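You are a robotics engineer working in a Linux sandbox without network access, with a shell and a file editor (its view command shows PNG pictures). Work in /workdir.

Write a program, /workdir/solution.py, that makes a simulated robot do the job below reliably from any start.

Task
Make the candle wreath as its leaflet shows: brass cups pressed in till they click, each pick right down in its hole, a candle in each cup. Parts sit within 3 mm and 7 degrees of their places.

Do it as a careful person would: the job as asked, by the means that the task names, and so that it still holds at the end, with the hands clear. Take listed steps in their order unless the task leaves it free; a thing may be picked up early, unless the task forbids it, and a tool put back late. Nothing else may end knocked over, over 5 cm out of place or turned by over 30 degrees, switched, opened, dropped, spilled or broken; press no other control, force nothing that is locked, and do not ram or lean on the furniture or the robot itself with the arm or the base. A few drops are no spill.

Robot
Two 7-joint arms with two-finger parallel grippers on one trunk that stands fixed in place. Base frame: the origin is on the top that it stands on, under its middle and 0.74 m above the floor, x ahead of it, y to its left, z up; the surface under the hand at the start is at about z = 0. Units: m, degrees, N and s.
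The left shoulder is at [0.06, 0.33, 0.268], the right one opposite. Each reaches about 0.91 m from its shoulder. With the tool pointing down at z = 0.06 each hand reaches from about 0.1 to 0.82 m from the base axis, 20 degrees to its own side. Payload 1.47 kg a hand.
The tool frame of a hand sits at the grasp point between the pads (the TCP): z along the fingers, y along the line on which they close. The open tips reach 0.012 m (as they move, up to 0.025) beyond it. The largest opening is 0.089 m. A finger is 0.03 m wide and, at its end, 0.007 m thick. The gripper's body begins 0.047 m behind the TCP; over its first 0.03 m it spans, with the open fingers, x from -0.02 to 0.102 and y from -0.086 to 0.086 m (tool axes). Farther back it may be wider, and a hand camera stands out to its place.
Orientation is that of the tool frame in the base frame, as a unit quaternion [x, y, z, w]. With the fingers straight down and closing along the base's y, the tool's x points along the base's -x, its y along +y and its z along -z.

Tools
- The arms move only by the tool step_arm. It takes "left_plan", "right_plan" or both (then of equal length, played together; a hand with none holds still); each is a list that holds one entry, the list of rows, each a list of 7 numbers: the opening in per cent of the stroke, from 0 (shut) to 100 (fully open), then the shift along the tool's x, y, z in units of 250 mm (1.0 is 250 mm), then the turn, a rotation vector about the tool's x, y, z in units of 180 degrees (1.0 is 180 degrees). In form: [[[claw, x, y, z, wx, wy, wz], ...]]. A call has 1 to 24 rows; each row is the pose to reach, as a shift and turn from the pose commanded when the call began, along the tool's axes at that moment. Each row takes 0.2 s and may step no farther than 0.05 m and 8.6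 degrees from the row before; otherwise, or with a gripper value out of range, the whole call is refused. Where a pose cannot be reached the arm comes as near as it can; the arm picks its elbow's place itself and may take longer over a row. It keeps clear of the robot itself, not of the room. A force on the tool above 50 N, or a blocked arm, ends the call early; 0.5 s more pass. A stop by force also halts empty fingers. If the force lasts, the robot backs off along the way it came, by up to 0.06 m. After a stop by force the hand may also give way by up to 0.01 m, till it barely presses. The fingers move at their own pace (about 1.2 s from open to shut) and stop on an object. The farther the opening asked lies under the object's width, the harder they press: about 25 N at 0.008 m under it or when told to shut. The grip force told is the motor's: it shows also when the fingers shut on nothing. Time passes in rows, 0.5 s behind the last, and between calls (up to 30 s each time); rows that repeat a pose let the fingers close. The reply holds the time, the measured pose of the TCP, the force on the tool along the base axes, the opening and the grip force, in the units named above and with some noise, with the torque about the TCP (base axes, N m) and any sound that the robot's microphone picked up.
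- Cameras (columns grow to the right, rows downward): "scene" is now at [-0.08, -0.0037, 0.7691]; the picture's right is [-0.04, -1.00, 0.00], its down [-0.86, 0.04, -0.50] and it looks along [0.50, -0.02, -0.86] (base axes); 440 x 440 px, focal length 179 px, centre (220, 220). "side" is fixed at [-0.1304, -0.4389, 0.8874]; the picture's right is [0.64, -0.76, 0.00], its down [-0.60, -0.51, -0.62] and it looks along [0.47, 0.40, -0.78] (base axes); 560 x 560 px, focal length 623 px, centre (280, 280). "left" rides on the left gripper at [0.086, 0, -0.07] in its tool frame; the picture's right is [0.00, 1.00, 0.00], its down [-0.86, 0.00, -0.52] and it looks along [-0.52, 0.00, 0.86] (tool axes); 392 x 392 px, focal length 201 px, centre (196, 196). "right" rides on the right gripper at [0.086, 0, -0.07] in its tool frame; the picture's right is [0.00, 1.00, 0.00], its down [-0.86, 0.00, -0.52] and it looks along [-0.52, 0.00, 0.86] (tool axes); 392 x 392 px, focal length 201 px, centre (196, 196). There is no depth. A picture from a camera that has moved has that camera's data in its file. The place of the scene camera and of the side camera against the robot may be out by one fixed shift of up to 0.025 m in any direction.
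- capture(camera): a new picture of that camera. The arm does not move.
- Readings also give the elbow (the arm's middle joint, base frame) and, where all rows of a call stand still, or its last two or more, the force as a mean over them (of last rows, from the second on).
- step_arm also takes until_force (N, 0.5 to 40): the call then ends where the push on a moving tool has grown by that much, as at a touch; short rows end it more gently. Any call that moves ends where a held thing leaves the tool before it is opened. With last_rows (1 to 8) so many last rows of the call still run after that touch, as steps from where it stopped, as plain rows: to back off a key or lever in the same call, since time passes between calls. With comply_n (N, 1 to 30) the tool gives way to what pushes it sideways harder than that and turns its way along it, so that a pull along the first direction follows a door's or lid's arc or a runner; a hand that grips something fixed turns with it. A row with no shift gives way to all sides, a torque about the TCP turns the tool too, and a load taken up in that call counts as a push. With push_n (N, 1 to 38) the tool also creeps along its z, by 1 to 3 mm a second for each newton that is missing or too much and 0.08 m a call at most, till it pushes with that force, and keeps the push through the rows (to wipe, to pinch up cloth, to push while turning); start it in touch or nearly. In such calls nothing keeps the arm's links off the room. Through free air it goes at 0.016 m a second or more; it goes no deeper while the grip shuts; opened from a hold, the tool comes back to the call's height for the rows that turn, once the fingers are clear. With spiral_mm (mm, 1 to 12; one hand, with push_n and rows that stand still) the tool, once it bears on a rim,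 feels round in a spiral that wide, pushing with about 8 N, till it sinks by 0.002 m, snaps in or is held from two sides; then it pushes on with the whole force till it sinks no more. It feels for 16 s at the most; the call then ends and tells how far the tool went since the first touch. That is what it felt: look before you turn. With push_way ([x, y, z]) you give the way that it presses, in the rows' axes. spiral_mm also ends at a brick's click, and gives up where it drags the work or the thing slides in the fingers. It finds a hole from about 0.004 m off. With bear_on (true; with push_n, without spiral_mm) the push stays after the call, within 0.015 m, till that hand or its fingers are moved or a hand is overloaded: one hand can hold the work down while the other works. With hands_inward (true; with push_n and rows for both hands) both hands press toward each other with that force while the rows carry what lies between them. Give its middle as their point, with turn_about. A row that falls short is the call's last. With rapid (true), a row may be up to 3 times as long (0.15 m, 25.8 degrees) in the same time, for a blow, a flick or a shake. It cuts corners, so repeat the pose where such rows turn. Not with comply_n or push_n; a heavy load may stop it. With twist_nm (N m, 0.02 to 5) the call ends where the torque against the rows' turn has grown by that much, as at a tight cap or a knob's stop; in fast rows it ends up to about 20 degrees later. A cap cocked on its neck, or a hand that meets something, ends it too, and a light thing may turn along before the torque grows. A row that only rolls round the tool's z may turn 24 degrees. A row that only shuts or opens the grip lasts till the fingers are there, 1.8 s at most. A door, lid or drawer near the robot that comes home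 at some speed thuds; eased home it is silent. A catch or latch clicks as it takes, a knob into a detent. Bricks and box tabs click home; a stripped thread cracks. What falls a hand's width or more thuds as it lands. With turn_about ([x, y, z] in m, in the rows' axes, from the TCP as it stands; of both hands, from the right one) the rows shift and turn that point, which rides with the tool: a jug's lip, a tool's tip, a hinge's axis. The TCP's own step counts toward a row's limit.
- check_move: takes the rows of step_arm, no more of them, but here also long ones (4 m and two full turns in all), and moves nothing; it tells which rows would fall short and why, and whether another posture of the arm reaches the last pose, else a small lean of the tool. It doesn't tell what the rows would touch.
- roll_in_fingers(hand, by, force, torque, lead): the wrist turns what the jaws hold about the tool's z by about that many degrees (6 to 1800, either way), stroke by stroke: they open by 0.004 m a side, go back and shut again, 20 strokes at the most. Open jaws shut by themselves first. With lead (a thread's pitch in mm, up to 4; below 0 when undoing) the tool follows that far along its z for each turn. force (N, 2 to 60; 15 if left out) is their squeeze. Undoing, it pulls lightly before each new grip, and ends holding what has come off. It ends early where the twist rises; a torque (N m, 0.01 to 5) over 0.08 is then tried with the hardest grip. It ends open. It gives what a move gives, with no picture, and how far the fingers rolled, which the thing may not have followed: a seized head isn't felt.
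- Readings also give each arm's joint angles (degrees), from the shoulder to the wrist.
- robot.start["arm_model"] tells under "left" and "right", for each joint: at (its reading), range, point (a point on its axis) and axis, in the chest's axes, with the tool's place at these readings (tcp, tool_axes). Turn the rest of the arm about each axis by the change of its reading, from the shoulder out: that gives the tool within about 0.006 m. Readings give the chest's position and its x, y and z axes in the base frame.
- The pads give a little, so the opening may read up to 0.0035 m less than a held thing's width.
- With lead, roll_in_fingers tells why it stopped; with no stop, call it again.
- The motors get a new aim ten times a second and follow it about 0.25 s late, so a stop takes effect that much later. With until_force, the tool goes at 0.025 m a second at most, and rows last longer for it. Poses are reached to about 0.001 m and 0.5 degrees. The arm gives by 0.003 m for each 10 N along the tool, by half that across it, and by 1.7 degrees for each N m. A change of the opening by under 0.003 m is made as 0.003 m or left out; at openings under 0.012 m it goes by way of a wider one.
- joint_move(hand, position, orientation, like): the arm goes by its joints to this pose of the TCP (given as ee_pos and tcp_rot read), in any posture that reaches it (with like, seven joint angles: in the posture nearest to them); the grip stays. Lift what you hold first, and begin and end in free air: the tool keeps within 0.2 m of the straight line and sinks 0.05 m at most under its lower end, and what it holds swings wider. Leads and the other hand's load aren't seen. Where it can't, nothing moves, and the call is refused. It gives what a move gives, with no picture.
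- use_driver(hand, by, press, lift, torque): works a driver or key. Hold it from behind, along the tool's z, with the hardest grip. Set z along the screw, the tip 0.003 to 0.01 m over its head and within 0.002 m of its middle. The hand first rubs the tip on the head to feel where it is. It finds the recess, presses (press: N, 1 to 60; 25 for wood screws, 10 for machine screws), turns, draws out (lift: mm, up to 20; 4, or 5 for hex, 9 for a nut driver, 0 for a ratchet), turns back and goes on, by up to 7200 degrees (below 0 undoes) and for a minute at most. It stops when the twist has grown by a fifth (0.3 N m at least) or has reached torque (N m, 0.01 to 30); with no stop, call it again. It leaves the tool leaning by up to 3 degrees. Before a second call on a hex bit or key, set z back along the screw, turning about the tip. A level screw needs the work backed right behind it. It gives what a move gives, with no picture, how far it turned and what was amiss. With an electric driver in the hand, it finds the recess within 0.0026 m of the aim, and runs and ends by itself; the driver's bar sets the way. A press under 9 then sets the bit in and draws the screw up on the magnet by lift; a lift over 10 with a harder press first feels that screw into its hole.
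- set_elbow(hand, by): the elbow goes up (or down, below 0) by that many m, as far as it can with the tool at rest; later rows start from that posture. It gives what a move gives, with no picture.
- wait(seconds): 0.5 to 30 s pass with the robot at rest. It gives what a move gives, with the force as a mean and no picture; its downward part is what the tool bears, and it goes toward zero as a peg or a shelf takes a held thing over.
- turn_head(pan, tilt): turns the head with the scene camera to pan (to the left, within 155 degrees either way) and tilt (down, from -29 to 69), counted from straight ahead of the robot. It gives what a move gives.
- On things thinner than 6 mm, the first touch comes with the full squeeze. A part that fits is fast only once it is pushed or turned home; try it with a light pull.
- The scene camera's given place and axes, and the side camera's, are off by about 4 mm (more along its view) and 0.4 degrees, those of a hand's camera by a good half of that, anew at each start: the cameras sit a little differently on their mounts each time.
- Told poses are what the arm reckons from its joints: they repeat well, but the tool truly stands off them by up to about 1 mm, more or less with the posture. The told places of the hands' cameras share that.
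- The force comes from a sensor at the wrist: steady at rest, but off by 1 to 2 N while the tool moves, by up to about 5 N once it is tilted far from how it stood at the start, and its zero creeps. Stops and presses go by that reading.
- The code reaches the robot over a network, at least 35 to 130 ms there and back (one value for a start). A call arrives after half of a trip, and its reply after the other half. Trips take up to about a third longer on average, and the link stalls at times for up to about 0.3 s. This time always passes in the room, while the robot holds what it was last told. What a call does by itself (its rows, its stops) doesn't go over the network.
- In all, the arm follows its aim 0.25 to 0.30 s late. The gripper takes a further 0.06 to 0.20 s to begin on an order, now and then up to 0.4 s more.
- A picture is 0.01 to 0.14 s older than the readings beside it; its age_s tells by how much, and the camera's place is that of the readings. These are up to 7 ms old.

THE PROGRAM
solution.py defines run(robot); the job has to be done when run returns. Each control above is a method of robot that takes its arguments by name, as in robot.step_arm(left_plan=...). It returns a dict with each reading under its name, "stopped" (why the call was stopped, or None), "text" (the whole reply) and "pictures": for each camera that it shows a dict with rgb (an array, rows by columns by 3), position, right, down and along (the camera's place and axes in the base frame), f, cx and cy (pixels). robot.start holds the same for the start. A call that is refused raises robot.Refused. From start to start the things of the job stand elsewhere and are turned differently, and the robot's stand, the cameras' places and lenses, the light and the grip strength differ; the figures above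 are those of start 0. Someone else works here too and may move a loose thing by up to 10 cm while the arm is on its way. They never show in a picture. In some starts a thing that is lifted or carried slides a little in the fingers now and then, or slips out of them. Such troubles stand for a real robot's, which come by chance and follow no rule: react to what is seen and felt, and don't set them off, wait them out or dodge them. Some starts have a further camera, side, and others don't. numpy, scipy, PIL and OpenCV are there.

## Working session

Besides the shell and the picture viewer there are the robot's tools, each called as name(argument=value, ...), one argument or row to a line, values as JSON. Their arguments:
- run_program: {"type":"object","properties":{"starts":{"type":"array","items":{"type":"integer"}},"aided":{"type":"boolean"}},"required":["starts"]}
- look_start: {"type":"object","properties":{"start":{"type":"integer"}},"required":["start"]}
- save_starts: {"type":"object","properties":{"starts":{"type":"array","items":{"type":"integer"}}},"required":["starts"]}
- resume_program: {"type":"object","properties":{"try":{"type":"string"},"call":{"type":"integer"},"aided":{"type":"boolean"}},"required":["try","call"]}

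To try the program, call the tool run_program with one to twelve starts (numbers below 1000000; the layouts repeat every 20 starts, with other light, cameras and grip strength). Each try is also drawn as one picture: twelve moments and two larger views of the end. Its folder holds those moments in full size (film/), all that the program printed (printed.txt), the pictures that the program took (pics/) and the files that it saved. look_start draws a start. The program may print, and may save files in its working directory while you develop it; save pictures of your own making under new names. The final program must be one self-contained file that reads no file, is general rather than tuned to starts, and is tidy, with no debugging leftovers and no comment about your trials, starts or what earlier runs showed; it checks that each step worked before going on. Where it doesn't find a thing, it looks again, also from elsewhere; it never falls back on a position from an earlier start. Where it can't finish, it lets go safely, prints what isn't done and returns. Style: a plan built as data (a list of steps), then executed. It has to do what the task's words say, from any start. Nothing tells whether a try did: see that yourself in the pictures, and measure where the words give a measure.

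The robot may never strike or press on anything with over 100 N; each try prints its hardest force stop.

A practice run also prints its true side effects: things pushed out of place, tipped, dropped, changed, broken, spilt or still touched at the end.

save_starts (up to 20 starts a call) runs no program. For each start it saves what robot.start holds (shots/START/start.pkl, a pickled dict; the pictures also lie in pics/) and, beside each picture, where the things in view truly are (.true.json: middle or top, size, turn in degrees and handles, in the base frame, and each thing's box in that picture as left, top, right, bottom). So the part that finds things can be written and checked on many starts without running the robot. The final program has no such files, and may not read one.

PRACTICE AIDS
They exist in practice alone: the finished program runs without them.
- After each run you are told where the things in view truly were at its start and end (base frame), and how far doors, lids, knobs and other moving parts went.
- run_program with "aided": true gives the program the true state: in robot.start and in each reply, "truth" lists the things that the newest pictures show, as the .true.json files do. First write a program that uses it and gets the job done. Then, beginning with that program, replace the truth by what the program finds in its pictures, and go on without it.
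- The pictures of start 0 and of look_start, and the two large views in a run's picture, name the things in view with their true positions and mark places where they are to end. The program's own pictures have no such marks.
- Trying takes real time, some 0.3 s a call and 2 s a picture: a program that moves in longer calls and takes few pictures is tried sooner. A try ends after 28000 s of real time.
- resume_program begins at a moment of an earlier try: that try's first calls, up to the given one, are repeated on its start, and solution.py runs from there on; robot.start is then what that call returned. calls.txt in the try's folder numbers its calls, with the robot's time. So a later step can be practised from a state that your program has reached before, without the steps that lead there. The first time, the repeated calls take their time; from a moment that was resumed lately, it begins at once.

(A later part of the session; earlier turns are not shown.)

run_program(
  starts=[21,23,25,26,28,30,33,35],
  aided=true,
)

```text
start 21: the program ran to its end; ended at 1711 s after 930 calls; force stops 0; side effects: none; picture: runs/012_start21/film.png
truly, at the start (base frame, m): red candle middle [0.485, -0.245, 0.055], turned -90.0 degrees; boxwood pick middle [0.275, -0.245, 0.045], turned -90.0 degrees; sunflower pick middle [0.45, -0.132, 0.021], turned 129.0 degrees; eucalyptus pick middle [0.345, -0.245, 0.045], turned -90.0 degrees; red candle middle [0.485, -0.175, 0.055], turned -90.0 degrees; boxwood pick middle [0.275, -0.175, 0.045], turned -90.0 degrees; check pompom pick middle [0.415, -0.245, 0.045], turned -90.0 degrees; eucalyptus pick middle [0.345, -0.175, 0.045], turned -90.0 degrees; red candle middle [0.485, 0.315, 0.055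], turned -90.0 degrees; boxwood pick middle [0.275, 0.315, 0.045], turned -90.0 degrees; sunflower pick middle [0.415, 0.245, 0.039], turned -90.0 degrees; eucalyptus pick middle [0.345, 0.315, 0.045], turned -90.0 degrees; red candle middle [0.485, 0.245, 0.055], turned -90.0 degrees; boxwood pick middle [0.275, 0.245, 0.045], turned -90.0 degrees; check pompom pick middle [0.415, 0.315, 0.045], turned -90.0 degrees; eucalyptus pick middle [0.345, 0.245, 0.045], turned -90.0 degrees
truly, at the end (base frame, m): red candle middle [0.302, -0.043, 0.085], turned -90.0 degrees; boxwood pick middle [0.482, -0.007, 0.049], turned -45.0 degrees; sunflower pick middle [0.269, 0.035, 0.043], turned -167.0 degrees; eucalyptus pick middle [0.277, -0.007, 0.049], turned -89.0 degrees; red candle middle [0.485, -0.175, 0.055], turned -92.0 degrees; boxwood pick middle [0.337, -0.067, 0.049], turned -98.0 degrees; check pompom pick middle [0.38, -0.075, 0.049], turned -129.0 degrees; eucalyptus pick middle [0.337, -0.195, 0.043], turned -49.0 degrees; red candle middle [0.301, 0.114, 0.085], turned -90.0 degrees; boxwood pick middle [0.277, 0.078, 0.049], turned -82.0 degrees; sunflower pick middle [0.49, 0.035, 0.043], turned 136.0 degrees; eucalyptus pick middle [0.337, 0.138, 0.049], turned -60.0 degrees; red candle middle [0.458, 0.114, 0.085], turned -91.0 degrees; boxwood pick middle [0.422, 0.138, 0.049], turned -97.0 degrees; check pompom pick middle [0.379, 0.146, 0.049], turned -90.0 degrees; eucalyptus pick middle [0.482, 0.078, 0.049], turned -120.0 degrees
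Hole 2: dropped on purpose.
Hole 2: the sunflower pick isn't where it was.
Hole 6: dropped on purpose.
Hole 10: dropped on purpose.
Hole 14: dropped on purpose.
Hole 7: dropped on purpose.
Hole 9: dropped on purpose.
Hole 9: there is no way to take the eucalyptus pick.
Hole 13: the fingers met something on their way to the eucalyptus pick.
Hole 13: the fingers met something on their way to the eucalyptus pick.
Hole 13: the fingers met something on their way to the eucalyptus pick.
Hole 13: the fingers met something on their way to the eucalyptus pick.
Hole 13: the fingers met something on their way to the eucalyptus pick.
Hole 13: the fingers didn't close on the eucalyptus pick.
Hole 0: dropped on purpose.
Hole 0: the sunflower pick isn't where it was.
Hole 0: the sunflower pick isn't where it was.
Hole 12: dropped on purpose.
Hole 2: dropped on purpose.
Hole 2: there is no way to take the candle.
Hole 10: dropped on purpose.
Hole 10: there is no way to take the candle.
Hole 14: there is no way to take the candle.
Hole 14: there is no way to take the candle.
Hole 14: there is no way to take the candle.
Hole 14: there is no way to take the candle.
Hole 14: there is no way to take the candle.
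Hole 14: there is no way to take the candle.
Not done: the eucalyptus pick at hole 13.
Not done: the candle at hole 14.

start 23: the program ran to its end; ended at 3330 s after 1929 calls; force stops 0; side effects: none; picture: runs/012_start23/film.png
truly, at the start (base frame, m): red candle middle [0.435, -0.345, 0.055], turned -90.0 degrees; boxwood pick middle [0.225, -0.345, 0.045], turned -90.0 degrees; sunflower pick middle [0.365, -0.275, 0.039], turned -90.0 degrees; eucalyptus pick middle [0.295, -0.345, 0.045], turned -90.0 degrees; red candle middle [0.435, -0.275, 0.055], turned -90.0 degrees; boxwood pick middle [0.225, -0.275, 0.045], turned -90.0 degrees; check pompom pick middle [0.365, -0.345, 0.045], turned -90.0 degrees; eucalyptus pick middle [0.295, -0.275, 0.045], turned -90.0 degrees; red candle middle [0.435, 0.215, 0.055], turned -90.0 degrees; boxwood pick middle [0.225, 0.215, 0.045], turned -90.0 degrees; sunflower pick middle [0.365, 0.145, 0.039], turned -90.0 degrees; eucalyptus pick middle [0.295, 0.215, 0.045], turned -90.0 degrees; red candle middle [0.435, 0.145, 0.055], turned -90.0 degrees; boxwood pick middle [0.225, 0.145, 0.045], turned -90.0 degrees; check pompom pick middle [0.365, 0.215, 0.045], turned -90.0 degrees; eucalyptus pick middle [0.295, 0.145, 0.045], turned -90.0 degrees
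truly, at the end (base frame, m): red candle middle [0.434, -0.348, 0.056], turned -88.0 degrees; sunflower pick middle [0.323, -0.225, 0.037], turned 31.0 degrees; eucalyptus pick middle [0.373, -0.167, 0.049], turned -60.0 degrees; red candle middle [0.251, 0.013, 0.085], turned -69.0 degrees; boxwood pick middle [0.228, -0.022, 0.049], turned -60.0 degrees; check pompom pick middle [0.33, -0.176, 0.049], turned -42.0 degrees; eucalyptus pick middle [0.227, -0.107, 0.049], turned -121.0 degrees; red candle middle [0.408, 0.015, 0.085], turned -90.0 degrees; boxwood pick middle [0.372, 0.038, 0.049], turned -90.0 degrees; sunflower pick middle [0.44, -0.064, 0.043], turned -150.0 degrees; eucalyptus pick middle [0.287, 0.038, 0.049], turned -66.0 degrees; red candle middle [0.41, 0.419, 0.011], turned -180.0 degrees; boxwood pick middle [0.324, 0.416, 0.029], turned 59.0 degrees; check pompom pick middle [0.32, 0.039, 0.047], turned -79.0 degrees; eucalyptus pick middle [0.433, -0.022, 0.049], turned -120.0 degrees; brass candle cup middle [0.408, -0.143, 0.04], turned 6.0 degrees
Hole 2: dropped on purpose.
Hole 10: dropped on purpose.
Hole 3: dropped on purpose.
Hole 3: there is no way to take the boxwood pick.
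Hole 15: there is no way to take the boxwood pick.
Hole 15: there is no way to take the boxwood pick.
Hole 15: there is no way to take the boxwood pick.
Hole 15: there is no way to take the boxwood pick.
Hole 15: there is no way to take the boxwood pick.
Hole 8: dropped on purpose.
Hole 8: no sunflower pick is in sight.
Hole 8: no sunflower pick is in sight.
Hole 8: no sunflower pick is in sight.
Hole 8: no sunflower pick is in sight.
Hole 8: no sunflower pick is in sight.
Hole 4: dropped on purpose.
Hole 4: the pompom pick doesn't sit right.
Hole 4: there is no way to take the pompom pick.
Hole 4: there is no way to take the sunflower pick.
Hole 4: there is no way to take the pompom pick.
Hole 12: dropped on purpose.
Hole 2: dropped on purpose.
Hole 6: dropped on purpose.
Hole 6: the candle doesn't sit right.
Hole 6: no clear way for the right arm.
Hole 6: no clear way for the right arm.
Hole 6: no clear way for the right arm.
Hole 6: no clear way for the right arm.
Hole 10: no clear way for the right arm.
Hole 10: no clear way for the right arm.
Hole 10: no clear way for the right arm.
Hole 10: no clear way for the right arm.
Hole 10: no clear way for the right arm.
Hole 10: no clear way for the right arm.
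Hole 14: no clear way for the right arm.
Hole 14: no clear way for the right arm.
Hole 14: no clear way for the right arm.
Hole 14: no clear way for the right arm.
Hole 14: no clear way for the right arm.
Hole 14: no clear way for the right arm.
While standing clear: no clear way for the right arm.
Not done: the boxwood pick at hole 15.
Not done: the sunflower pick at hole 8.
Not done: the pompom pick at hole 4.
Not done: the candle at hole 6.
Not done: the candle at hole 10.
Not done: the candle at hole 14.

start 25: the program ran to its end; ended at 1558 s after 816 calls; force stops 0; side effects: none; picture: runs/012_start25/film.png
truly, at the start (base frame, m): red candle middle [0.435, -0.395, 0.055], turned -90.0 degrees; boxwood pick middle [0.225, -0.395, 0.045], turned -90.0 degrees; sunflower pick middle [0.365, -0.325, 0.039], turned -90.0 degrees; eucalyptus pick middle [0.295, -0.395, 0.045], turned -90.0 degrees; red candle middle [0.435, -0.325, 0.055], turned -90.0 degrees; boxwood pick middle [0.225, -0.325, 0.045], turned -90.0 degrees; check pompom pick middle [0.365, -0.395, 0.045], turned -90.0 degrees; eucalyptus pick middle [0.295, -0.325, 0.045], turned -90.0 degrees; red candle middle [0.435, 0.165, 0.055], turned -90.0 degrees; boxwood pick middle [0.225, 0.165, 0.045], turned -90.0 degrees; sunflower pick middle [0.365, 0.095, 0.039], turned -90.0 degrees; eucalyptus pick middle [0.295, 0.165, 0.045], turned -90.0 degrees; red candle middle [0.435, 0.095, 0.055], turned -90.0 degrees; boxwood pick middle [0.225, 0.095, 0.045], turned -90.0 degrees; check pompom pick middle [0.365, 0.165, 0.045], turned -90.0 degrees; eucalyptus pick middle [0.295, 0.095, 0.045], turned -90.0 degrees
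truly, at the end (base frame, m): red candle middle [0.435, -0.395, 0.055], turned -90.0 degrees; boxwood pick middle [0.433, -0.158, 0.049], turned -98.0 degrees; sunflower pick middle [0.397, -0.266, 0.021], turned -46.0 degrees; eucalyptus pick middle [0.227, -0.157, 0.049], turned 8.0 degrees; red candle middle [0.252, -0.036, 0.085], turned -90.0 degrees; boxwood pick middle [0.288, -0.217, 0.049], turned -143.0 degrees; check pompom pick middle [0.33, -0.004, 0.049], turned -90.0 degrees; eucalyptus pick middle [0.14, -0.196, 0.029], turned -4.0 degrees; red candle middle [0.407, 0.109, 0.075], turned -92.0 degrees; boxwood pick middle [0.228, -0.072, 0.049], turned 39.0 degrees; sunflower pick middle [0.442, -0.115, 0.043], turned 0.0 degrees; eucalyptus pick middle [0.288, -0.013, 0.049], turned -60.0 degrees; red candle middle [0.409, -0.036, 0.085], turned -86.0 degrees; boxwood pick middle [0.373, -0.013, 0.049], turned -97.0 degrees; check pompom pick middle [0.336, 0.363, 0.028], turned 96.0 degrees; eucalyptus pick middle [0.433, -0.073, 0.049], turned -120.0 degrees
Hole 2: dropped on purpose.
Hole 6: dropped on purpose.
Hole 10: dropped on purpose.
Hole 10: there is no way to take the brass cup.
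Hole 14: there is no way to take the brass cup.
Hole 14: there is no way to take the brass cup.
Hole 14: there is no way to take the brass cup.
Hole 14: there is no way to take the brass cup.
Hole 14: there is no way to take the brass cup.
Hole 14: there is no way to take the brass cup.
Hole 7: dropped on purpose.
Hole 9: dropped on purpose.
Hole 9: there is no way to take the eucalyptus pick.
Hole 13: there is no way to take the eucalyptus pick.
Hole 13: there is no way to take the eucalyptus pick.
Hole 13: there is no way to take the eucalyptus pick.
Hole 13: there is no way to take the eucalyptus pick.
Hole 13: there is no way to take the eucalyptus pick.
Hole 13: there is no way to take the eucalyptus pick.
Hole 0: dropped on purpose.
Hole 8: dropped on purpose.
Hole 8: there is no way to take the sunflower pick.
Hole 8: there is no way to take the sunflower pick.
Hole 8: there is no way to take the sunflower pick.
Hole 8: there is no way to take the sunflower pick.
Hole 8: there is no way to take the sunflower pick.
Hole 4: dropped on purpose.
Hole 4: the pompom pick isn't where it was.
Hole 4: there is no way to take the pompom pick.
Hole 12: there is no way to take the pompom pick.
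Hole 12: there is no way to take the pompom pick.
Hole 12: there is no way to take the pompom pick.
Hole 12: there is no way to take the pompom pick.
Hole 12: there is no way to take the pompom pick.
Hole 12: there is no way to take the pompom pick.
Hole 2: dropped on purpose.
Hole 6: dropped on purpose.
Hole 6: there is no way to take the candle.
Hole 10: there is no way to take the candle.
Hole 10: there is no way to take the candle.
Hole 10: there is no way to take the candle.
Hole 10: there is no way to take the candle.
Hole 10: there is no way to take the candle.
Hole 10: there is no way to take the candle.
Not done: the brass cup at hole 14.
Not done: the eucalyptus pick at hole 13.
Not done: the sunflower pick at hole 8.
Not done: the pompom pick at hole 12.
Not done: the candle at hole 10.
Not done: the candle at hole 14.

start 26: the program ran to its end; ended at 1605 s after 812 calls; force stops 0; side effects: none; picture: runs/012_start26/film.png
truly, at the start (base frame, m): red candle middle [0.485, -0.245, 0.055], turned -90.0 degrees; boxwood pick middle [0.275, -0.245, 0.045], turned -90.0 degrees; sunflower pick middle [0.415, -0.175, 0.039], turned -90.0 degrees; eucalyptus pick middle [0.345, -0.245, 0.045], turned -90.0 degrees; red candle middle [0.485, -0.175, 0.055], turned -90.0 degrees; boxwood pick middle [0.275, -0.175, 0.045], turned -90.0 degrees; check pompom pick middle [0.415, -0.245, 0.045], turned -90.0 degrees; eucalyptus pick middle [0.345, -0.175, 0.045], turned -90.0 degrees; red candle middle [0.485, 0.315, 0.055], turned -90.0 degrees; boxwood pick middle [0.275, 0.315, 0.045], turned -90.0 degrees; sunflower pick middle [0.415, 0.245, 0.039], turned -90.0 degrees; eucalyptus pick middle [0.345, 0.315, 0.045], turned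 -90.0 degrees; red candle middle [0.485, 0.245, 0.055], turned -90.0 degrees; boxwood pick middle [0.275, 0.245, 0.045], turned -90.0 degrees; check pompom pick middle [0.415, 0.315, 0.045], turned -90.0 degrees; eucalyptus pick middle [0.345, 0.245, 0.045], turned -90.0 degrees
truly, at the end (base frame, m): red candle middle [0.302, -0.043, 0.085], turned -100.0 degrees; boxwood pick middle [0.337, -0.068, 0.049], turned -136.0 degrees; sunflower pick middle [0.425, 0.015, 0.021], turned -24.0 degrees; eucalyptus pick middle [0.422, -0.068, 0.049], turned -50.0 degrees; red candle middle [0.303, 0.114, 0.085], turned -90.0 degrees; boxwood pick middle [0.278, 0.078, 0.049], turned -61.0 degrees; check pompom pick middle [0.415, -0.245, 0.045], turned -90.0 degrees; eucalyptus pick middle [0.277, -0.007, 0.049], turned -120.0 degrees; red candle middle [0.459, 0.112, 0.085], turned -90.0 degrees; boxwood pick middle [0.379, -0.016, 0.024], turned -37.0 degrees; sunflower pick middle [0.492, 0.034, 0.043], turned 133.0 degrees; eucalyptus pick middle [0.338, 0.137, 0.049], turned -60.0 degrees; red candle middle [0.378, 0.518, 0.011], turned -180.0 degrees; boxwood pick middle [0.423, 0.137, 0.049], turned -97.0 degrees; check pompom pick middle [0.38, -0.076, 0.049], turned -54.0 degrees; eucalyptus pick middle [0.483, 0.077, 0.049], turned -120.0 degrees
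Hole 7: dropped on purpose.
Hole 7: there is no way to take the boxwood pick.
Hole 15: there is no way to take the boxwood pick.
Hole 15: there is no way to take the boxwood pick.
Hole 15: there is no way to take the boxwood pick.
Hole 15: there is no way to take the boxwood pick.
Hole 15: there is no way to take the boxwood pick.
Hole 15: there is no way to take the boxwood pick.
Hole 0: dropped on purpose.
Hole 8: dropped on purpose.
Hole 8: there is no way to take the sunflower pick.
Hole 8: there is no way to take the sunflower pick.
Hole 8: there is no way to take the sunflower pick.
Hole 8: there is no way to take the sunflower pick.
Hole 8: there is no way to take the sunflower pick.
Hole 4: dropped on purpose.
Hole 4: there is no way to take the pompom pick.
Hole 4: there is no way to take the pompom pick.
Hole 4: there is no way to take the pompom pick.
Hole 4: there is no way to take the pompom pick.
Hole 12: dropped on purpose.
Hole 2: dropped on purpose.
Not done: the boxwood pick at hole 15.
Not done: the sunflower pick at hole 8.
Not done: the pompom pick at hole 4.
Not done: the candle at hole 14.

start 28: the program ran to its end; ended at 1817 s after 935 calls; force stops 0; side effects: none; picture: runs/012_start28/film.png
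truly, at the start (base frame, m): red candle middle [0.435, -0.295, 0.055], turned -90.0 degrees; boxwood pick middle [0.225, -0.295, 0.045], turned -90.0 degrees; sunflower pick middle [0.408, -0.178, 0.021], turned 113.0 degrees; eucalyptus pick middle [0.295, -0.295, 0.045], turned -90.0 degrees; red candle middle [0.435, -0.225, 0.055], turned -90.0 degrees; boxwood pick middle [0.225, -0.225, 0.045], turned -90.0 degrees; check pompom pick middle [0.365, -0.295, 0.045], turned -90.0 degrees; eucalyptus pick middle [0.295, -0.225, 0.045], turned -90.0 degrees; red candle middle [0.435, 0.265, 0.055], turned -90.0 degrees; boxwood pick middle [0.225, 0.265, 0.045], turned -90.0 degrees; sunflower pick middle [0.365, 0.195, 0.039], turned -90.0 degrees; eucalyptus pick middle [0.295, 0.265, 0.045], turned -90.0 degrees; red candle middle [0.435, 0.195, 0.055], turned -90.0 degrees; boxwood pick middle [0.225, 0.195, 0.045], turned -90.0 degrees; check pompom pick middle [0.365, 0.265, 0.045], turned -90.0 degrees; eucalyptus pick middle [0.295, 0.195, 0.045], turned -90.0 degrees
truly, at the end (base frame, m): red candle middle [0.253, 0.063, 0.085], turned -90.0 degrees; boxwood pick middle [0.288, -0.118, 0.049], turned -94.0 degrees; eucalyptus pick middle [0.373, -0.118, 0.049], turned -61.0 degrees; red candle middle [0.435, -0.226, 0.055], turned -90.0 degrees; boxwood pick middle [0.228, 0.027, 0.049], turned -60.0 degrees; check pompom pick middle [0.33, -0.127, 0.049], turned -86.0 degrees; eucalyptus pick middle [0.228, -0.058, 0.049], turned -113.0 degrees; red candle middle [0.41, 0.063, 0.085], turned -90.0 degrees; boxwood pick middle [0.433, -0.059, 0.049], turned -112.0 degrees; sunflower pick middle [0.441, -0.016, 0.043], turned 74.0 degrees; eucalyptus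 pick middle [0.289, 0.087, 0.049], turned -128.0 degrees; red candle middle [0.431, 0.146, 0.055], turned -90.0 degrees; boxwood pick middle [0.374, 0.087, 0.049], turned -97.0 degrees; check pompom pick middle [0.316, 0.473, 0.014], turned -74.0 degrees; eucalyptus pick middle [0.434, 0.027, 0.049], turned -53.0 degrees; brass candle cup middle [0.252, -0.094, 0.039], turned -90.0 degrees
Hole 2: dropped on purpose.
Hole 6: dropped on purpose.
Hole 10: dropped on purpose.
Hole 7: dropped on purpose.
Hole 11: dropped on purpose.
Hole 11: the fingers didn't close on the boxwood pick.
Hole 0: dropped on purpose.
Hole 8: the sunflower pick doesn't sit right.
Hole 8: the sunflower pick isn't where it was.
Hole 4: dropped on purpose.
Hole 4: the fingers didn't close on the pompom pick.
Hole 4: the fingers didn't close on the pompom pick.
Hole 4: the fingers didn't close on the pompom pick.
Hole 2: dropped on purpose.
Hole 2: there is no way to take the candle.
Hole 6: dropped on purpose.
Hole 6: there is no way to take the candle.
Hole 10: there is no way to take the candle.
Hole 10: there is no way to take the candle.
Hole 10: there is no way to take the candle.
Hole 10: there is no way to take the candle.
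Hole 10: there is no way to take the candle.
Hole 10: there is no way to take the candle.
Hole 14: there is no way to take the candle.
Hole 14: there is no way to take the candle.
Hole 14: there is no way to take the candle.
Hole 14: there is no way to take the candle.
Hole 14: there is no way to take the candle.
Hole 14: there is no way to take the candle.
Not done: the pompom pick at hole 4.
Not done: the candle at hole 10.
Not done: the candle at hole 14.

start 30: the program ran to its end; ended at 1380 s after 722 calls; force stops 0; side effects: none; picture: runs/012_start30/film.png
truly, at the start (base frame, m): red candle middle [0.435, -0.295, 0.055], turned -90.0 degrees; boxwood pick middle [0.225, -0.295, 0.045], turned -90.0 degrees; sunflower pick middle [0.365, -0.225, 0.039], turned -90.0 degrees; eucalyptus pick middle [0.295, -0.295, 0.045], turned -90.0 degrees; red candle middle [0.435, -0.225, 0.055], turned -90.0 degrees; boxwood pick middle [0.225, -0.225, 0.045], turned -90.0 degrees; check pompom pick middle [0.365, -0.295, 0.045], turned -90.0 degrees; eucalyptus pick middle [0.295, -0.225, 0.045], turned -90.0 degrees; red candle middle [0.435, 0.265, 0.055], turned -90.0 degrees; boxwood pick middle [0.225, 0.265, 0.045], turned -90.0 degrees; sunflower pick middle [0.365, 0.195, 0.039], turned -90.0 degrees; eucalyptus pick middle [0.295, 0.265, 0.045], turned -90.0 degrees; red candle middle [0.435, 0.195, 0.055], turned -90.0 degrees; boxwood pick middle [0.225, 0.195, 0.045], turned -90.0 degrees; check pompom pick middle [0.365, 0.265, 0.045], turned -90.0 degrees; eucalyptus pick middle [0.295, 0.195, 0.045], turned -90.0 degrees
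truly, at the end (base frame, m): red candle middle [0.252, 0.064, 0.085], turned -101.0 degrees; boxwood pick middle [0.288, -0.117, 0.049], turned -135.0 degrees; sunflower pick middle [0.441, -0.015, 0.043], turned -15.0 degrees; eucalyptus pick middle [0.372, -0.117, 0.049], turned -75.0 degrees; red candle middle [0.409, 0.064, 0.085], turned -100.0 degrees; boxwood pick middle [0.227, 0.028, 0.049], turned -90.0 degrees; check pompom pick middle [0.33, 0.096, 0.049], turned -90.0 degrees; eucalyptus pick middle [0.228, -0.057, 0.049], turned -120.0 degrees; red candle middle [0.435, 0.265, 0.055], turned -88.0 degrees; boxwood pick middle [0.432, -0.057, 0.049], turned -100.0 degrees; sunflower pick middle [0.219, -0.014, 0.043], turned 56.0 degrees; eucalyptus pick middle [0.287, 0.087, 0.049], turned -61.0 degrees; red candle middle [0.252, -0.093, 0.085], turned 79.0 degrees; boxwood pick middle [0.372, 0.087, 0.049], turned -98.0 degrees; check pompom pick middle [0.32, 0.487, 0.028], turned 63.0 degrees; eucalyptus pick middle [0.432, 0.027, 0.049], turned -120.0 degrees
Hole 6: dropped on purpose.
Hole 7: dropped on purpose.
Hole 15: dropped on purpose.
Hole 0: dropped on purpose.
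Hole 4: dropped on purpose.
Hole 4: there is no way to take the pompom pick.
Hole 12: there is no way to take the pompom pick.
Hole 12: there is no way to take the pompom pick.
Hole 12: there is no way to take the pompom pick.
Hole 12: there is no way to take the pompom pick.
Hole 12: there is no way to take the pompom pick.
Hole 2: dropped on purpose.
Hole 2: the candle isn't where it was.
Hole 2: there is no way to take the candle.
Hole 10: dropped on purpose.
Hole 10: the candle doesn't sit right.
Hole 10: there is no way to take the candle.
Hole 10: there is no way to take the candle.
Hole 10: there is no way to take the candle.
Hole 14: there is no way to take the candle.
Hole 14: there is no way to take the candle.
Hole 14: there is no way to take the candle.
Hole 14: there is no way to take the candle.
Hole 14: there is no way to take the candle.
Hole 14: there is no way to take the candle.
Not done: the pompom pick at hole 12.
Not done: the candle at hole 10.
Not done: the candle at hole 14.

start 33: the program ran to its end; ended at 1681 s after 912 calls; force stops 0; side effects: none; picture: runs/012_start33/film.png
truly, at the start (base frame, m): red candle middle [0.485, -0.245, 0.055], turned -90.0 degrees; boxwood pick middle [0.275, -0.245, 0.045], turned -90.0 degrees; sunflower pick middle [0.415, -0.175, 0.039], turned -90.0 degrees; eucalyptus pick middle [0.345, -0.245, 0.045], turned -90.0 degrees; red candle middle [0.485, -0.175, 0.055], turned -90.0 degrees; boxwood pick middle [0.275, -0.175, 0.045], turned -90.0 degrees; check pompom pick middle [0.415, -0.245, 0.045], turned -90.0 degrees; eucalyptus pick middle [0.345, -0.175, 0.045], turned -90.0 degrees; red candle middle [0.485, 0.315, 0.055], turned -90.0 degrees; boxwood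 pick middle [0.275, 0.315, 0.045], turned -90.0 degrees; sunflower pick middle [0.415, 0.245, 0.039], turned -90.0 degrees; eucalyptus pick middle [0.345, 0.315, 0.045], turned -90.0 degrees; red candle middle [0.485, 0.245, 0.055], turned -90.0 degrees; boxwood pick middle [0.275, 0.245, 0.045], turned -90.0 degrees; check pompom pick middle [0.415, 0.315, 0.045], turned -90.0 degrees; eucalyptus pick middle [0.345, 0.245, 0.045], turned -90.0 degrees
truly, at the end (base frame, m): red candle middle [0.302, -0.043, 0.085], turned -79.0 degrees; boxwood pick middle [0.338, -0.067, 0.049], turned -97.0 degrees; sunflower pick middle [0.27, 0.035, 0.043], turned -139.0 degrees; eucalyptus pick middle [0.278, -0.008, 0.049], turned -90.0 degrees; red candle middle [0.302, 0.114, 0.086], turned -90.0 degrees; boxwood pick middle [0.483, -0.007, 0.049], turned 161.0 degrees; check pompom pick middle [0.38, 0.146, 0.049], turned -90.0 degrees; eucalyptus pick middle [0.314, -0.127, 0.028], turned -74.0 degrees; red candle middle [0.459, 0.113, 0.085], turned -90.0 degrees; boxwood pick middle [0.278, 0.077, 0.049], turned -44.0 degrees; sunflower pick middle [0.491, 0.035, 0.043], turned -8.0 degrees; eucalyptus pick middle [0.338, 0.137, 0.049], turned -61.0 degrees; red candle middle [0.377, 0.52, 0.011], turned -30.0 degrees; boxwood pick middle [0.423, 0.137, 0.049], turned -97.0 degrees; check pompom pick middle [0.396, 0.195, 0.043], turned 64.0 degrees; eucalyptus pick middle [0.483, 0.077, 0.049], turned -120.0 degrees
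Hole 2: dropped on purpose.
Hole 6: the brass cup left the fingers.
Hole 6: dropped on purpose.
Hole 10: dropped on purpose.
Hole 14: dropped on purpose.
Hole 11: dropped on purpose.
Hole 11: the fingers met something on their way to the boxwood pick.
Hole 9: dropped on purpose.
Hole 9: there is no way to take the eucalyptus pick.
Hole 13: there is no way to take the eucalyptus pick.
Hole 13: there is no way to take the eucalyptus pick.
Hole 13: there is no way to take the eucalyptus pick.
Hole 13: there is no way to take the eucalyptus pick.
Hole 13: there is no way to take the eucalyptus pick.
Hole 13: there is no way to take the eucalyptus pick.
Hole 8: dropped on purpose.
Hole 4: dropped on purpose.
Hole 4: there is no way to take the pompom pick.
Hole 12: there is no way to take the pompom pick.
Hole 12: there is no way to take the pompom pick.
Hole 12: there is no way to take the pompom pick.
Hole 12: there is no way to take the pompom pick.
Hole 12: there is no way to take the pompom pick.
Hole 12: there is no way to take the pompom pick.
Hole 2: dropped on purpose.
Hole 2: the candle left the fingers.
Hole 10: dropped on purpose.
Hole 10: there is no way to take the candle.
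Not done: the eucalyptus pick at hole 13.
Not done: the pompom pick at hole 12.
Not done: the candle at hole 14.

start 35: the program ran to its end; ended at 1968 s after 1002 calls; force stops 0; side effects: none; picture: runs/012_start35/film.png
truly, at the start (base frame, m): red candle middle [0.485, -0.245, 0.055], turned -90.0 degrees; boxwood pick middle [0.275, -0.245, 0.045], turned -90.0 degrees; sunflower pick middle [0.415, -0.175, 0.039], turned -90.0 degrees; eucalyptus pick middle [0.345, -0.245, 0.045], turned -90.0 degrees; red candle middle [0.485, -0.175, 0.055], turned -90.0 degrees; boxwood pick middle [0.275, -0.175, 0.045], turned -90.0 degrees; check pompom pick middle [0.415, -0.245, 0.045], turned -90.0 degrees; eucalyptus pick middle [0.345, -0.175, 0.045], turned -90.0 degrees; red candle middle [0.485, 0.315, 0.055], turned -90.0 degrees; boxwood pick middle [0.275, 0.315, 0.045], turned -90.0 degrees; sunflower pick middle [0.415, 0.245, 0.039], turned -90.0 degrees; eucalyptus pick middle [0.345, 0.315, 0.045], turned -90.0 degrees; red candle middle [0.485, 0.245, 0.055], turned -90.0 degrees; boxwood pick middle [0.275, 0.245, 0.045], turned -90.0 degrees; check pompom pick middle [0.415, 0.315, 0.045], turned -90.0 degrees; eucalyptus pick middle [0.345, 0.245, 0.045], turned -90.0 degrees
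truly, at the end (base frame, m): red candle middle [0.301, 0.113, 0.085], turned -91.0 degrees; boxwood pick middle [0.278, 0.077, 0.049], turned -60.0 degrees; sunflower pick middle [0.491, 0.035, 0.043], turned -158.0 degrees; eucalyptus pick middle [0.422, -0.068, 0.049], turned -60.0 degrees; red candle middle [0.472, -0.122, 0.055], turned -90.0 degrees; boxwood pick middle [0.345, 0.479, 0.029], turned -58.0 degrees; check pompom pick middle [0.38, 0.146, 0.049], turned -105.0 degrees; eucalyptus pick middle [0.278, -0.007, 0.049], turned -120.0 degrees; red candle middle [0.459, 0.112, 0.086], turned -90.0 degrees; boxwood pick middle [0.422, 0.137, 0.049], turned -97.0 degrees; sunflower pick middle [0.637, 0.494, 0.012], turned 47.0 degrees; eucalyptus pick middle [0.338, 0.137, 0.049], turned -38.0 degrees; red candle middle [0.511, 0.12, 0.02], turned 52.0 degrees; boxwood pick middle [0.315, 0.2, 0.03], turned -41.0 degrees; check pompom pick middle [0.468, 0.516, 0.028], turned -159.0 degrees; eucalyptus pick middle [0.483, 0.077, 0.049], turned -92.0 degrees
y to the boxwood pick.
Hole 3: there is no way to take the boxwood pick.
Hole 7: dropped on purpose.
Hole 7: there is no way to take the boxwood pick.
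Hole 11: dropped on purpose.
Hole 11: there is no way to take the boxwood pick.
Hole 11: there is no way to take the boxwood pick.
Hole 11: there is no way to take the boxwood pick.
Hole 11: the fingers met something on their way to the boxwood pick.
Hole 11: the fingers met something on their way to the boxwood pick.
Hole 15: there is no way to take the boxwood pick.
Hole 15: the fingers met something on their way to the boxwood pick.
Hole 15: there is no way to take the boxwood pick.
Hole 15: the fingers met something on their way to the boxwood pick.
Hole 15: the fingers met something on their way to the boxwood pick.
Hole 15: the fingers met something on their way to the boxwood pick.
Hole 0: dropped on purpose.
Hole 0: there is no way to take the sunflower pick.
Hole 8: there is no way to take the sunflower pick.
Hole 8: there is no way to take the sunflower pick.
Hole 8: there is no way to take the sunflower pick.
Hole 8: there is no way to take the sunflower pick.
Hole 8: there is no way to take the sunflower pick.
Hole 8: dropped on purpose.
Hole 4: dropped on purpose.
Hole 4: there is no way to take the pompom pick.
Hole 12: there is no way to take the pompom pick.
Hole 12: there is no way to take the pompom pick.
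Hole 12: there is no way to take the pompom pick.
Hole 12: there is no way to take the pompom pick.
Hole 12: there is no way to take the pompom pick.
Hole 12: there is no way to take the pompom pick.
Hole 2: dropped on purpose.
Hole 2: there is no way to take the candle.
Hole 6: dropped on purpose.
Hole 6: there is no way to take the candle.
Hole 10: there is no way to take the candle.
Hole 10: there is no way to take the candle.
Hole 10: there is no way to take the candle.
Hole 10: there is no way to take the candle.
Hole 10: there is no way to take the candle.
Hole 10: there is no way to take the candle.
Hole 14: there is no way to take the candle.
Hole 14: there is no way to take the candle.
Hole 14: there is no way to take the candle.
Hole 14: there is no way to take the candle.
Hole 14: there is no way to take the candle.
Hole 14: there is no way to take the candle.
Not done: the boxwood pick at hole 11.
Not done: the boxwood pick at hole 15.
Not done: the sunflower pick at hole 8.
Not done: the pompom pick at hole 12.
Not done: the candle at hole 10.
Not done: the candle at hole 14.
```

```bash
cd /workdir; ls; wc -l src/*.py; cat build.sh; ls runs | tail -20
```

```text
build.sh
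dev
pics
runs
shots
solution.py
src
src_v1
start0
v
   14 src/a_head.py
  122 src/b_geo.py
  143 src/c_kit.py
  264 src/d_vis.py
  177 src/e_hand.py
  198 src/f_plan.py
  394 src/g_job.py
 1312 total
#!/bin/bash
# dev build: with the development log; "final": without
cd /workdir
if [ "$1" = final ]; then cat src/*.py | grep -v '^ *NOTE(' > solution.py; else cat src/*.py dev/note.py $1 > solution.py; fi
python -c "import ast;ast.parse(open('solution.py').read())" && wc -l solution.py
005_start0
006_start0
007_start16
007_start9
008_start21
008_start23
008_start24
008_start38
009_start21
010_start23
011_start21
011_start23
012_start21
012_start23
012_start25
012_start26
012_start28
012_start30
012_start33
012_start35
```

```bash
cd /workdir; cat src/a_head.py src/b_geo.py src/c_kit.py
```

```text
"""Make the candle wreath: cups, then picks, then candles, in the leaflet's order.

The ring is found in the first pictures, and both hand cameras are calibrated on its marks. Parts
are found by laying their shapes over colour maps of the hand cameras' pictures. Each step of PLAN
takes one part to one hole, and is checked by the jaws, by touch and by a picture.
"""
import itertools
from collections import Counter, namedtuple

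import cv2
import numpy as np
from scipy.optimize import least_squares
from scipy.spatial.transform import Rotation

# ---------------------------------------------------------------------------------- geometry

UP = np.array([0.0, 0.0, 1.0])
DOWN = np.diag([-1.0, 1.0, -1.0])  # tool axes with the fingers straight down


def turn(axis, degrees):
    return Rotation.from_euler(axis, degrees, degrees=True).as_matrix()


def twist(vector):
    return cv2.Rodrigues(np.asarray(vector, float))[0]


def norm(vectors):
    return np.sqrt(np.einsum("...i,...i", vectors, vectors))


def angle_between(a, b):
    return np.degrees(np.arccos(np.clip(a @ b, -1, 1)))


def aimed(azimuth, elevation):
    """Axes whose z points to this azimuth and elevation."""
    return turn("z", azimuth) @ turn("y", 90 - elevation)


class Pose:
    """A frame with origin p and axes R."""

    def __init__(self, p, R=np.eye(3)):
        self.p, self.R = np.array(p, float), R

    @property
    def z(self):
        return self.R[:, 2]

    def out(self, points):
        return np.asarray(points) @ self.R.T + self.p

    def into(self, points):
        return (points - self.p) @ self.R

    def shifted(self, by):
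        return Pose(self.p + by, self.R)

    def inverse(self):
        return Pose(-self.p @ self.R, self.R.T)

    def __matmul__(self, other):
        return Pose(self.out(other.p), self.R @ other.R)


class Box:
    """A box between two corners of a frame. Its colour is None where it isn't known."""

    def __init__(self, frame, low, high, colour=None):
        self.pose = frame @ Pose(np.add(low, high) / 2)
        self.half, self.colour = np.abs(np.subtract(high, low)) / 2, colour

    def distance(self, points):
        gap = np.abs(self.pose.into(points)) - self.half
        return norm(np.maximum(gap, 0)) + np.minimum(gap.max(-1), 0)

    def entry(self, eye, rays):
        """How far each ray runs to the box; infinite where it misses."""
        way = np.tensordot(self.pose.R.T, rays.T, 1) + 1e-12
        start = self.pose.into(eye)
        near = np.max([-s / w - h / abs(w) for s, h, w in zip(start, self.half, way)], 0).T
        far = np.min([-s / w + h / abs(w) for s, h, w in zip(start, self.half, way)], 0).T
        return np.where((near < far) & (near > 0), near, np.inf)


class Piece:
    """A convex solid of revolution of one colour; its profile lists (height, radius)."""

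    def __init__(self, colour, profile):
        self.colour, self.profile = colour, np.array(profile)
        self.height = self.profile[:, 0].mean()
        around = np.linspace(0, 2 * np.pi, 28, endpoint=False)
        self.points = np.array([(r * np.cos(a), r * np.sin(a), h) for h, r in profile for a in around])
        outline = np.array([(profile[0][0], 0), *profile, (profile[-1][0], 0)])
        sides = np.diff(outline, axis=0)
        self.normals = sides[:, ::-1] * (-1, 1) / norm(sides)[:, None]
        self.offsets = (self.normals * outline[:-1]).sum(1)

    def distance(self, points):
        section = np.stack([points[..., 2], norm(points[..., :2])], -1)
        return (section @ self.normals.T - self.offsets).max(-1)


class Part:
    """A thing of some kind. Its origin is where it seats; its z points up when it is seated."""

    def __init__(self, kind, pose, state="loose"):
        self.kind, self.pose = kind, pose
        self.state = state  # loose, unsure (which way it points), racked, held, fallen or placed

    @property
    def centre(self):
        return self.pose.out(UP * self.kind.pieces[0].height)

    @property
    def points(self):
        return self.pose.out(np.concatenate([piece.points[::2] for piece in self.kind.pieces]))

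    def distance(self, points):
        local = self.pose.into(points)
        return np.min([piece.distance(local) for piece in self.kind.pieces], 0)

    def entry(self, eye, rays, margin=0.001):
        """How far each ray runs to the part, grown by a margin; infinite where it misses."""
        radius = norm(self.points - self.centre).max() + margin
        along = rays @ (self.centre - eye)
        near = norm(eye + rays * along[..., None] - self.centre) < radius
        depths = along[near][:, None] + np.arange(-radius, radius, 0.002)
        inside = self.distance(eye + rays[near][:, None] * depths[..., None]) < margin
        result = np.full(along.shape, np.inf)
        result[near] = np.where(inside, depths, np.inf).min(-1)
        return result


# ---------------------------------------------------------------------------------- the kit

class Kind:
    """A kind of part. Its first piece is its main one, and its first grip is the one to seat it
    with. It sinks by `sink` into its socket, and lies stably at the elevations in `rests`."""

    def __init__(self, name, pieces, grips=(), sink=0, rests=()):
        self.name, self.pieces, self.grips, self.sink, self.rests = name, pieces, grips, sink, rests
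        self.colour = pieces[0].colour


# The height on the part's axis, its width there, and how far past that point the fingertips may go.
Grip = namedtuple("Grip", "height width depths")

STEM = [Piece("wood", [(0, 0.008), (0.009, 0.008)]),
        Piece("wood", [(-0.017, 0.002), (-0.012, 0.0035), (0.014, 0.0035)])]
BALL = [(0.031 + 0.0185 * np.sin(a), 0.0185 * np.cos(a)) for a in np.radians(range(-80, 81, 20))]
BY_COLLAR = Grip(0.003, 0.016, (0.006, 0.004))


def ball_pick(name, colour):
    grips = [Grip(0.031, 0.037, (0.009, 0.007, 0.005)), BY_COLLAR]
    return Kind(name, [Piece(colour, BALL), *STEM], grips, 0.017, (20,))


BOXWOOD = ball_pick("boxwood pick", "green")
EUCALYPTUS = ball_pick("eucalyptus pick", "teal")
POMPOM = ball_pick("pompom pick", "grey")
BALL_PICKS = (BOXWOOD, EUCALYPTUS, POMPOM)
SUNFLOWER = Kind("sunflower pick",
                 [Piece("gold", [(0.030, 0.0185), (0.033, 0.0185)]),
                  Piece("dark", [(0.033, 0.008), (0.038, 0.005)]),
                  Piece("green", [(0.014, 0.004), (0.029, 0.009)]), *STEM],
                 [Grip(0.031, 0.039, (0.008, 0.006, 0.004)), BY_COLLAR], 0.017, (20,))
CUP = Kind("brass cup",
           [Piece("gold", [(0.002, 0.0144), (0.0242, 0.0144)]),
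            Piece("gold", [(0.0005, 0.0192), (0.0025, 0.0192)]),
            Piece("gold", [(-0.0115, 0.003), (-0.008, 0.0052), (0.001, 0.0052)])],
           [Grip(0.016, 0.0294, (0.010, 0.008, 0.006, 0.004)), Grip(-0.007, 0.0104, (0.004,))],
           0.0115, (44, -12))
CANDLE = Kind("candle",
              [Piece("red", [(0, 0.0095), (0.004, 0.011), (0.081, 0.011), (0.089, 0.007), (0.092, 0.002)])],
              [Grip(0.068, 0.022, (0.012, 0.009, 0.006)), Grip(0.045, 0.022, (0.008, 0.005))], 0.018, (0,))

# The ring's sixteen holes, counted from the one farthest from the robot, and what goes in each.
PATTERN = [SUNFLOWER, EUCALYPTUS, CUP, BOXWOOD, POMPOM, EUCALYPTUS, CUP, BOXWOOD] * 2
RING_TOP, RING_INNER, RING_OUTER, HOLE_CIRCLE, MARK_RADIUS = 0.032, 0.085, 0.1375, 0.111, 0.013
CUP_FLOOR = 0.007

# Where each kind seats in the rack on the ring's left; the right one is its mirror image.
RACK = [(kind, (x, y, z)) for kind, z, places in [
    (BOXWOOD, 0.028, [(-0.105, 0.21), (-0.105, 0.28)]),
    (EUCALYPTUS, 0.028, [(-0.035, 0.21), (-0.035, 0.28)]),
    (SUNFLOWER, 0.028, [(0.035, 0.21)]),
    (POMPOM, 0.028, [(0.035, 0.28)]),
    (CANDLE, 0.009, [(0.105, 0.21), (0.105, 0.28)]),
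    (CUP, 0.028, [(-0.035, 0.35), (0.035, 0.35)])] for x, y in places]

KINDS = (CUP, BOXWOOD, EUCALYPTUS, SUNFLOWER, POMPOM, CANDLE)  # in the leaflet's order
Step = namedtuple("Step", "kind hole")
PLAN = [Step(kind, hole) for kind in KINDS
        for hole, marked in enumerate(PATTERN) if marked is (CUP if kind is CANDLE else kind)]


def mark_of(hole):
    """The hole with the disc printed round it, as a flat kind."""
    if PATTERN[hole] is CUP:
        discs = [("dark", 0.0056)]
    else:
        discs = [(PATTERN[hole].colour, MARK_RADIUS), ("white", 0.0055), ("dark", 0.004)]
    pieces = [Piece(colour, [(n * 1e-5, r), ((n + 1) * 1e-5, r)]) for n, (colour, r) in enumerate(discs)]
    return Kind("mark", pieces)


MARKS = [mark_of(hole) for hole in range(16)]
HOLES = np.array([turn("z", 22.5 * hole) @ (HOLE_CIRCLE, 0, RING_TOP) for hole in range(16)])


class Scene:
    """The bench, the ring and the parts, as far as they are known."""

    def __init__(self, bench):
        """The bench's frame lies on the table under the middle of the board."""
        self.bench, self.ring, self.parts = bench, bench, []
        base, leaflet = Pose((0, 0, 0)), bench @ Pose((0.17, 0, 0), turn("y", 31))
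        self.boxes = [
            Box(bench, (-0.42, -0.635, -0.1), (0.36, 0.65, 0), "table"),
            Box(bench, (-0.165, -0.4, 0), (0.165, 0.4, 0.008), "wood"),
            Box(bench, (-0.133, 0.181, 0), (0.133, 0.379, 0.028), "wood"),
            Box(bench, (-0.133, -0.379, 0), (0.133, -0.181, 0.028), "wood"),
            Box(leaflet, (-0.003, -0.213, 0), (0.2, 0.213, 0.335)),
            Box(bench, (-1, -1, -1), (1, -0.635, 2)),  # side wall
            Box(bench, (0.36, -1, -1), (1, 1, 2)),  # back wall
            Box(bench, (0.16, -1, 0.66), (1, 1, 2)),  # shelf
            Box(base, (-0.06, -0.06, 0), (0.11, 0.06, 0.17)),  # foot of the camera mast
            Box(base, (-0.04, -0.04, 0), (0.04, 0.04, 0.8)),
            Box(base, (-0.01, 0.26, 0), (0.13, 0.40, 0.33)),  # shoulders
            Box(base, (-0.01, -0.40, 0), (0.13, -0.26, 0.33))]

    def seat(self, step):
        """The pose that this step's part has when it is home."""
        return Pose(self.ring.out(HOLES[step.hole]) + UP * CUP_FLOOR * (step.kind is CANDLE))

    def clearance(self, balls, without=()):
        """How far each ball (x, y, z, radius) is from the nearest thing, as far as that matters."""
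        points, local = balls[..., :3], self.ring.into(balls[..., :3])
        radius = norm(local[..., :2])
        result = np.max([RING_INNER - radius, radius - RING_OUTER, local[..., 2] - RING_TOP], 0)
        middle = points.reshape(-1, 3).mean(0)
        reach = (norm(points - middle) + balls[..., 3]).max() + 0.03
        for box in self.boxes:
            if box.distance(middle) < reach:
                result = np.minimum(result, box.distance(points))
        for part in self.parts:
            if part.state != "held" and part not in without and part.distance(middle) < reach:
                near = norm(points - part.centre) < balls[..., 3] + 0.075
                result[near] = np.minimum(result[near], part.distance(points[near]))
        return result - balls[..., 3]

    def cast(self, eye, rays, without=(), marks=True):
        """The colour (its number, or -1 if unknown) and the depth that each ray should see."""
        colour, depth = np.full(rays.shape[:-1], -1), np.full(rays.shape[:-1], np.inf)

        def paint(hit, name):
            colour[hit < depth] = COLOURS.index(name) if name else -1
            np.minimum(depth, hit, out=depth)

        for box in self.boxes:
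            paint(box.entry(eye, rays), box.colour)
        for height in (0.01, 0.017, 0.024, RING_TOP):
            hit = (height - eye[2]) / np.minimum(rays[..., 2], -1e-6)
            spot = self.ring.into(eye + rays * hit[..., None])
            on = (norm(spot[..., :2]) > RING_INNER) & (norm(spot[..., :2]) < RING_OUTER)
            paint(np.where(on, hit, np.inf), "white" if height == RING_TOP else "shade")
        for centre, mark in zip(HOLES, MARKS) if marks else ():
            disc = mark.pieces[0]
            paint(np.where(norm(spot - centre) < disc.profile[0, 1], hit - 1e-5, np.inf), disc.colour)
        for part in self.parts:
            if part not in without:
                paint(part.entry(eye, rays), part.kind.colour)
        return colour, depth
```

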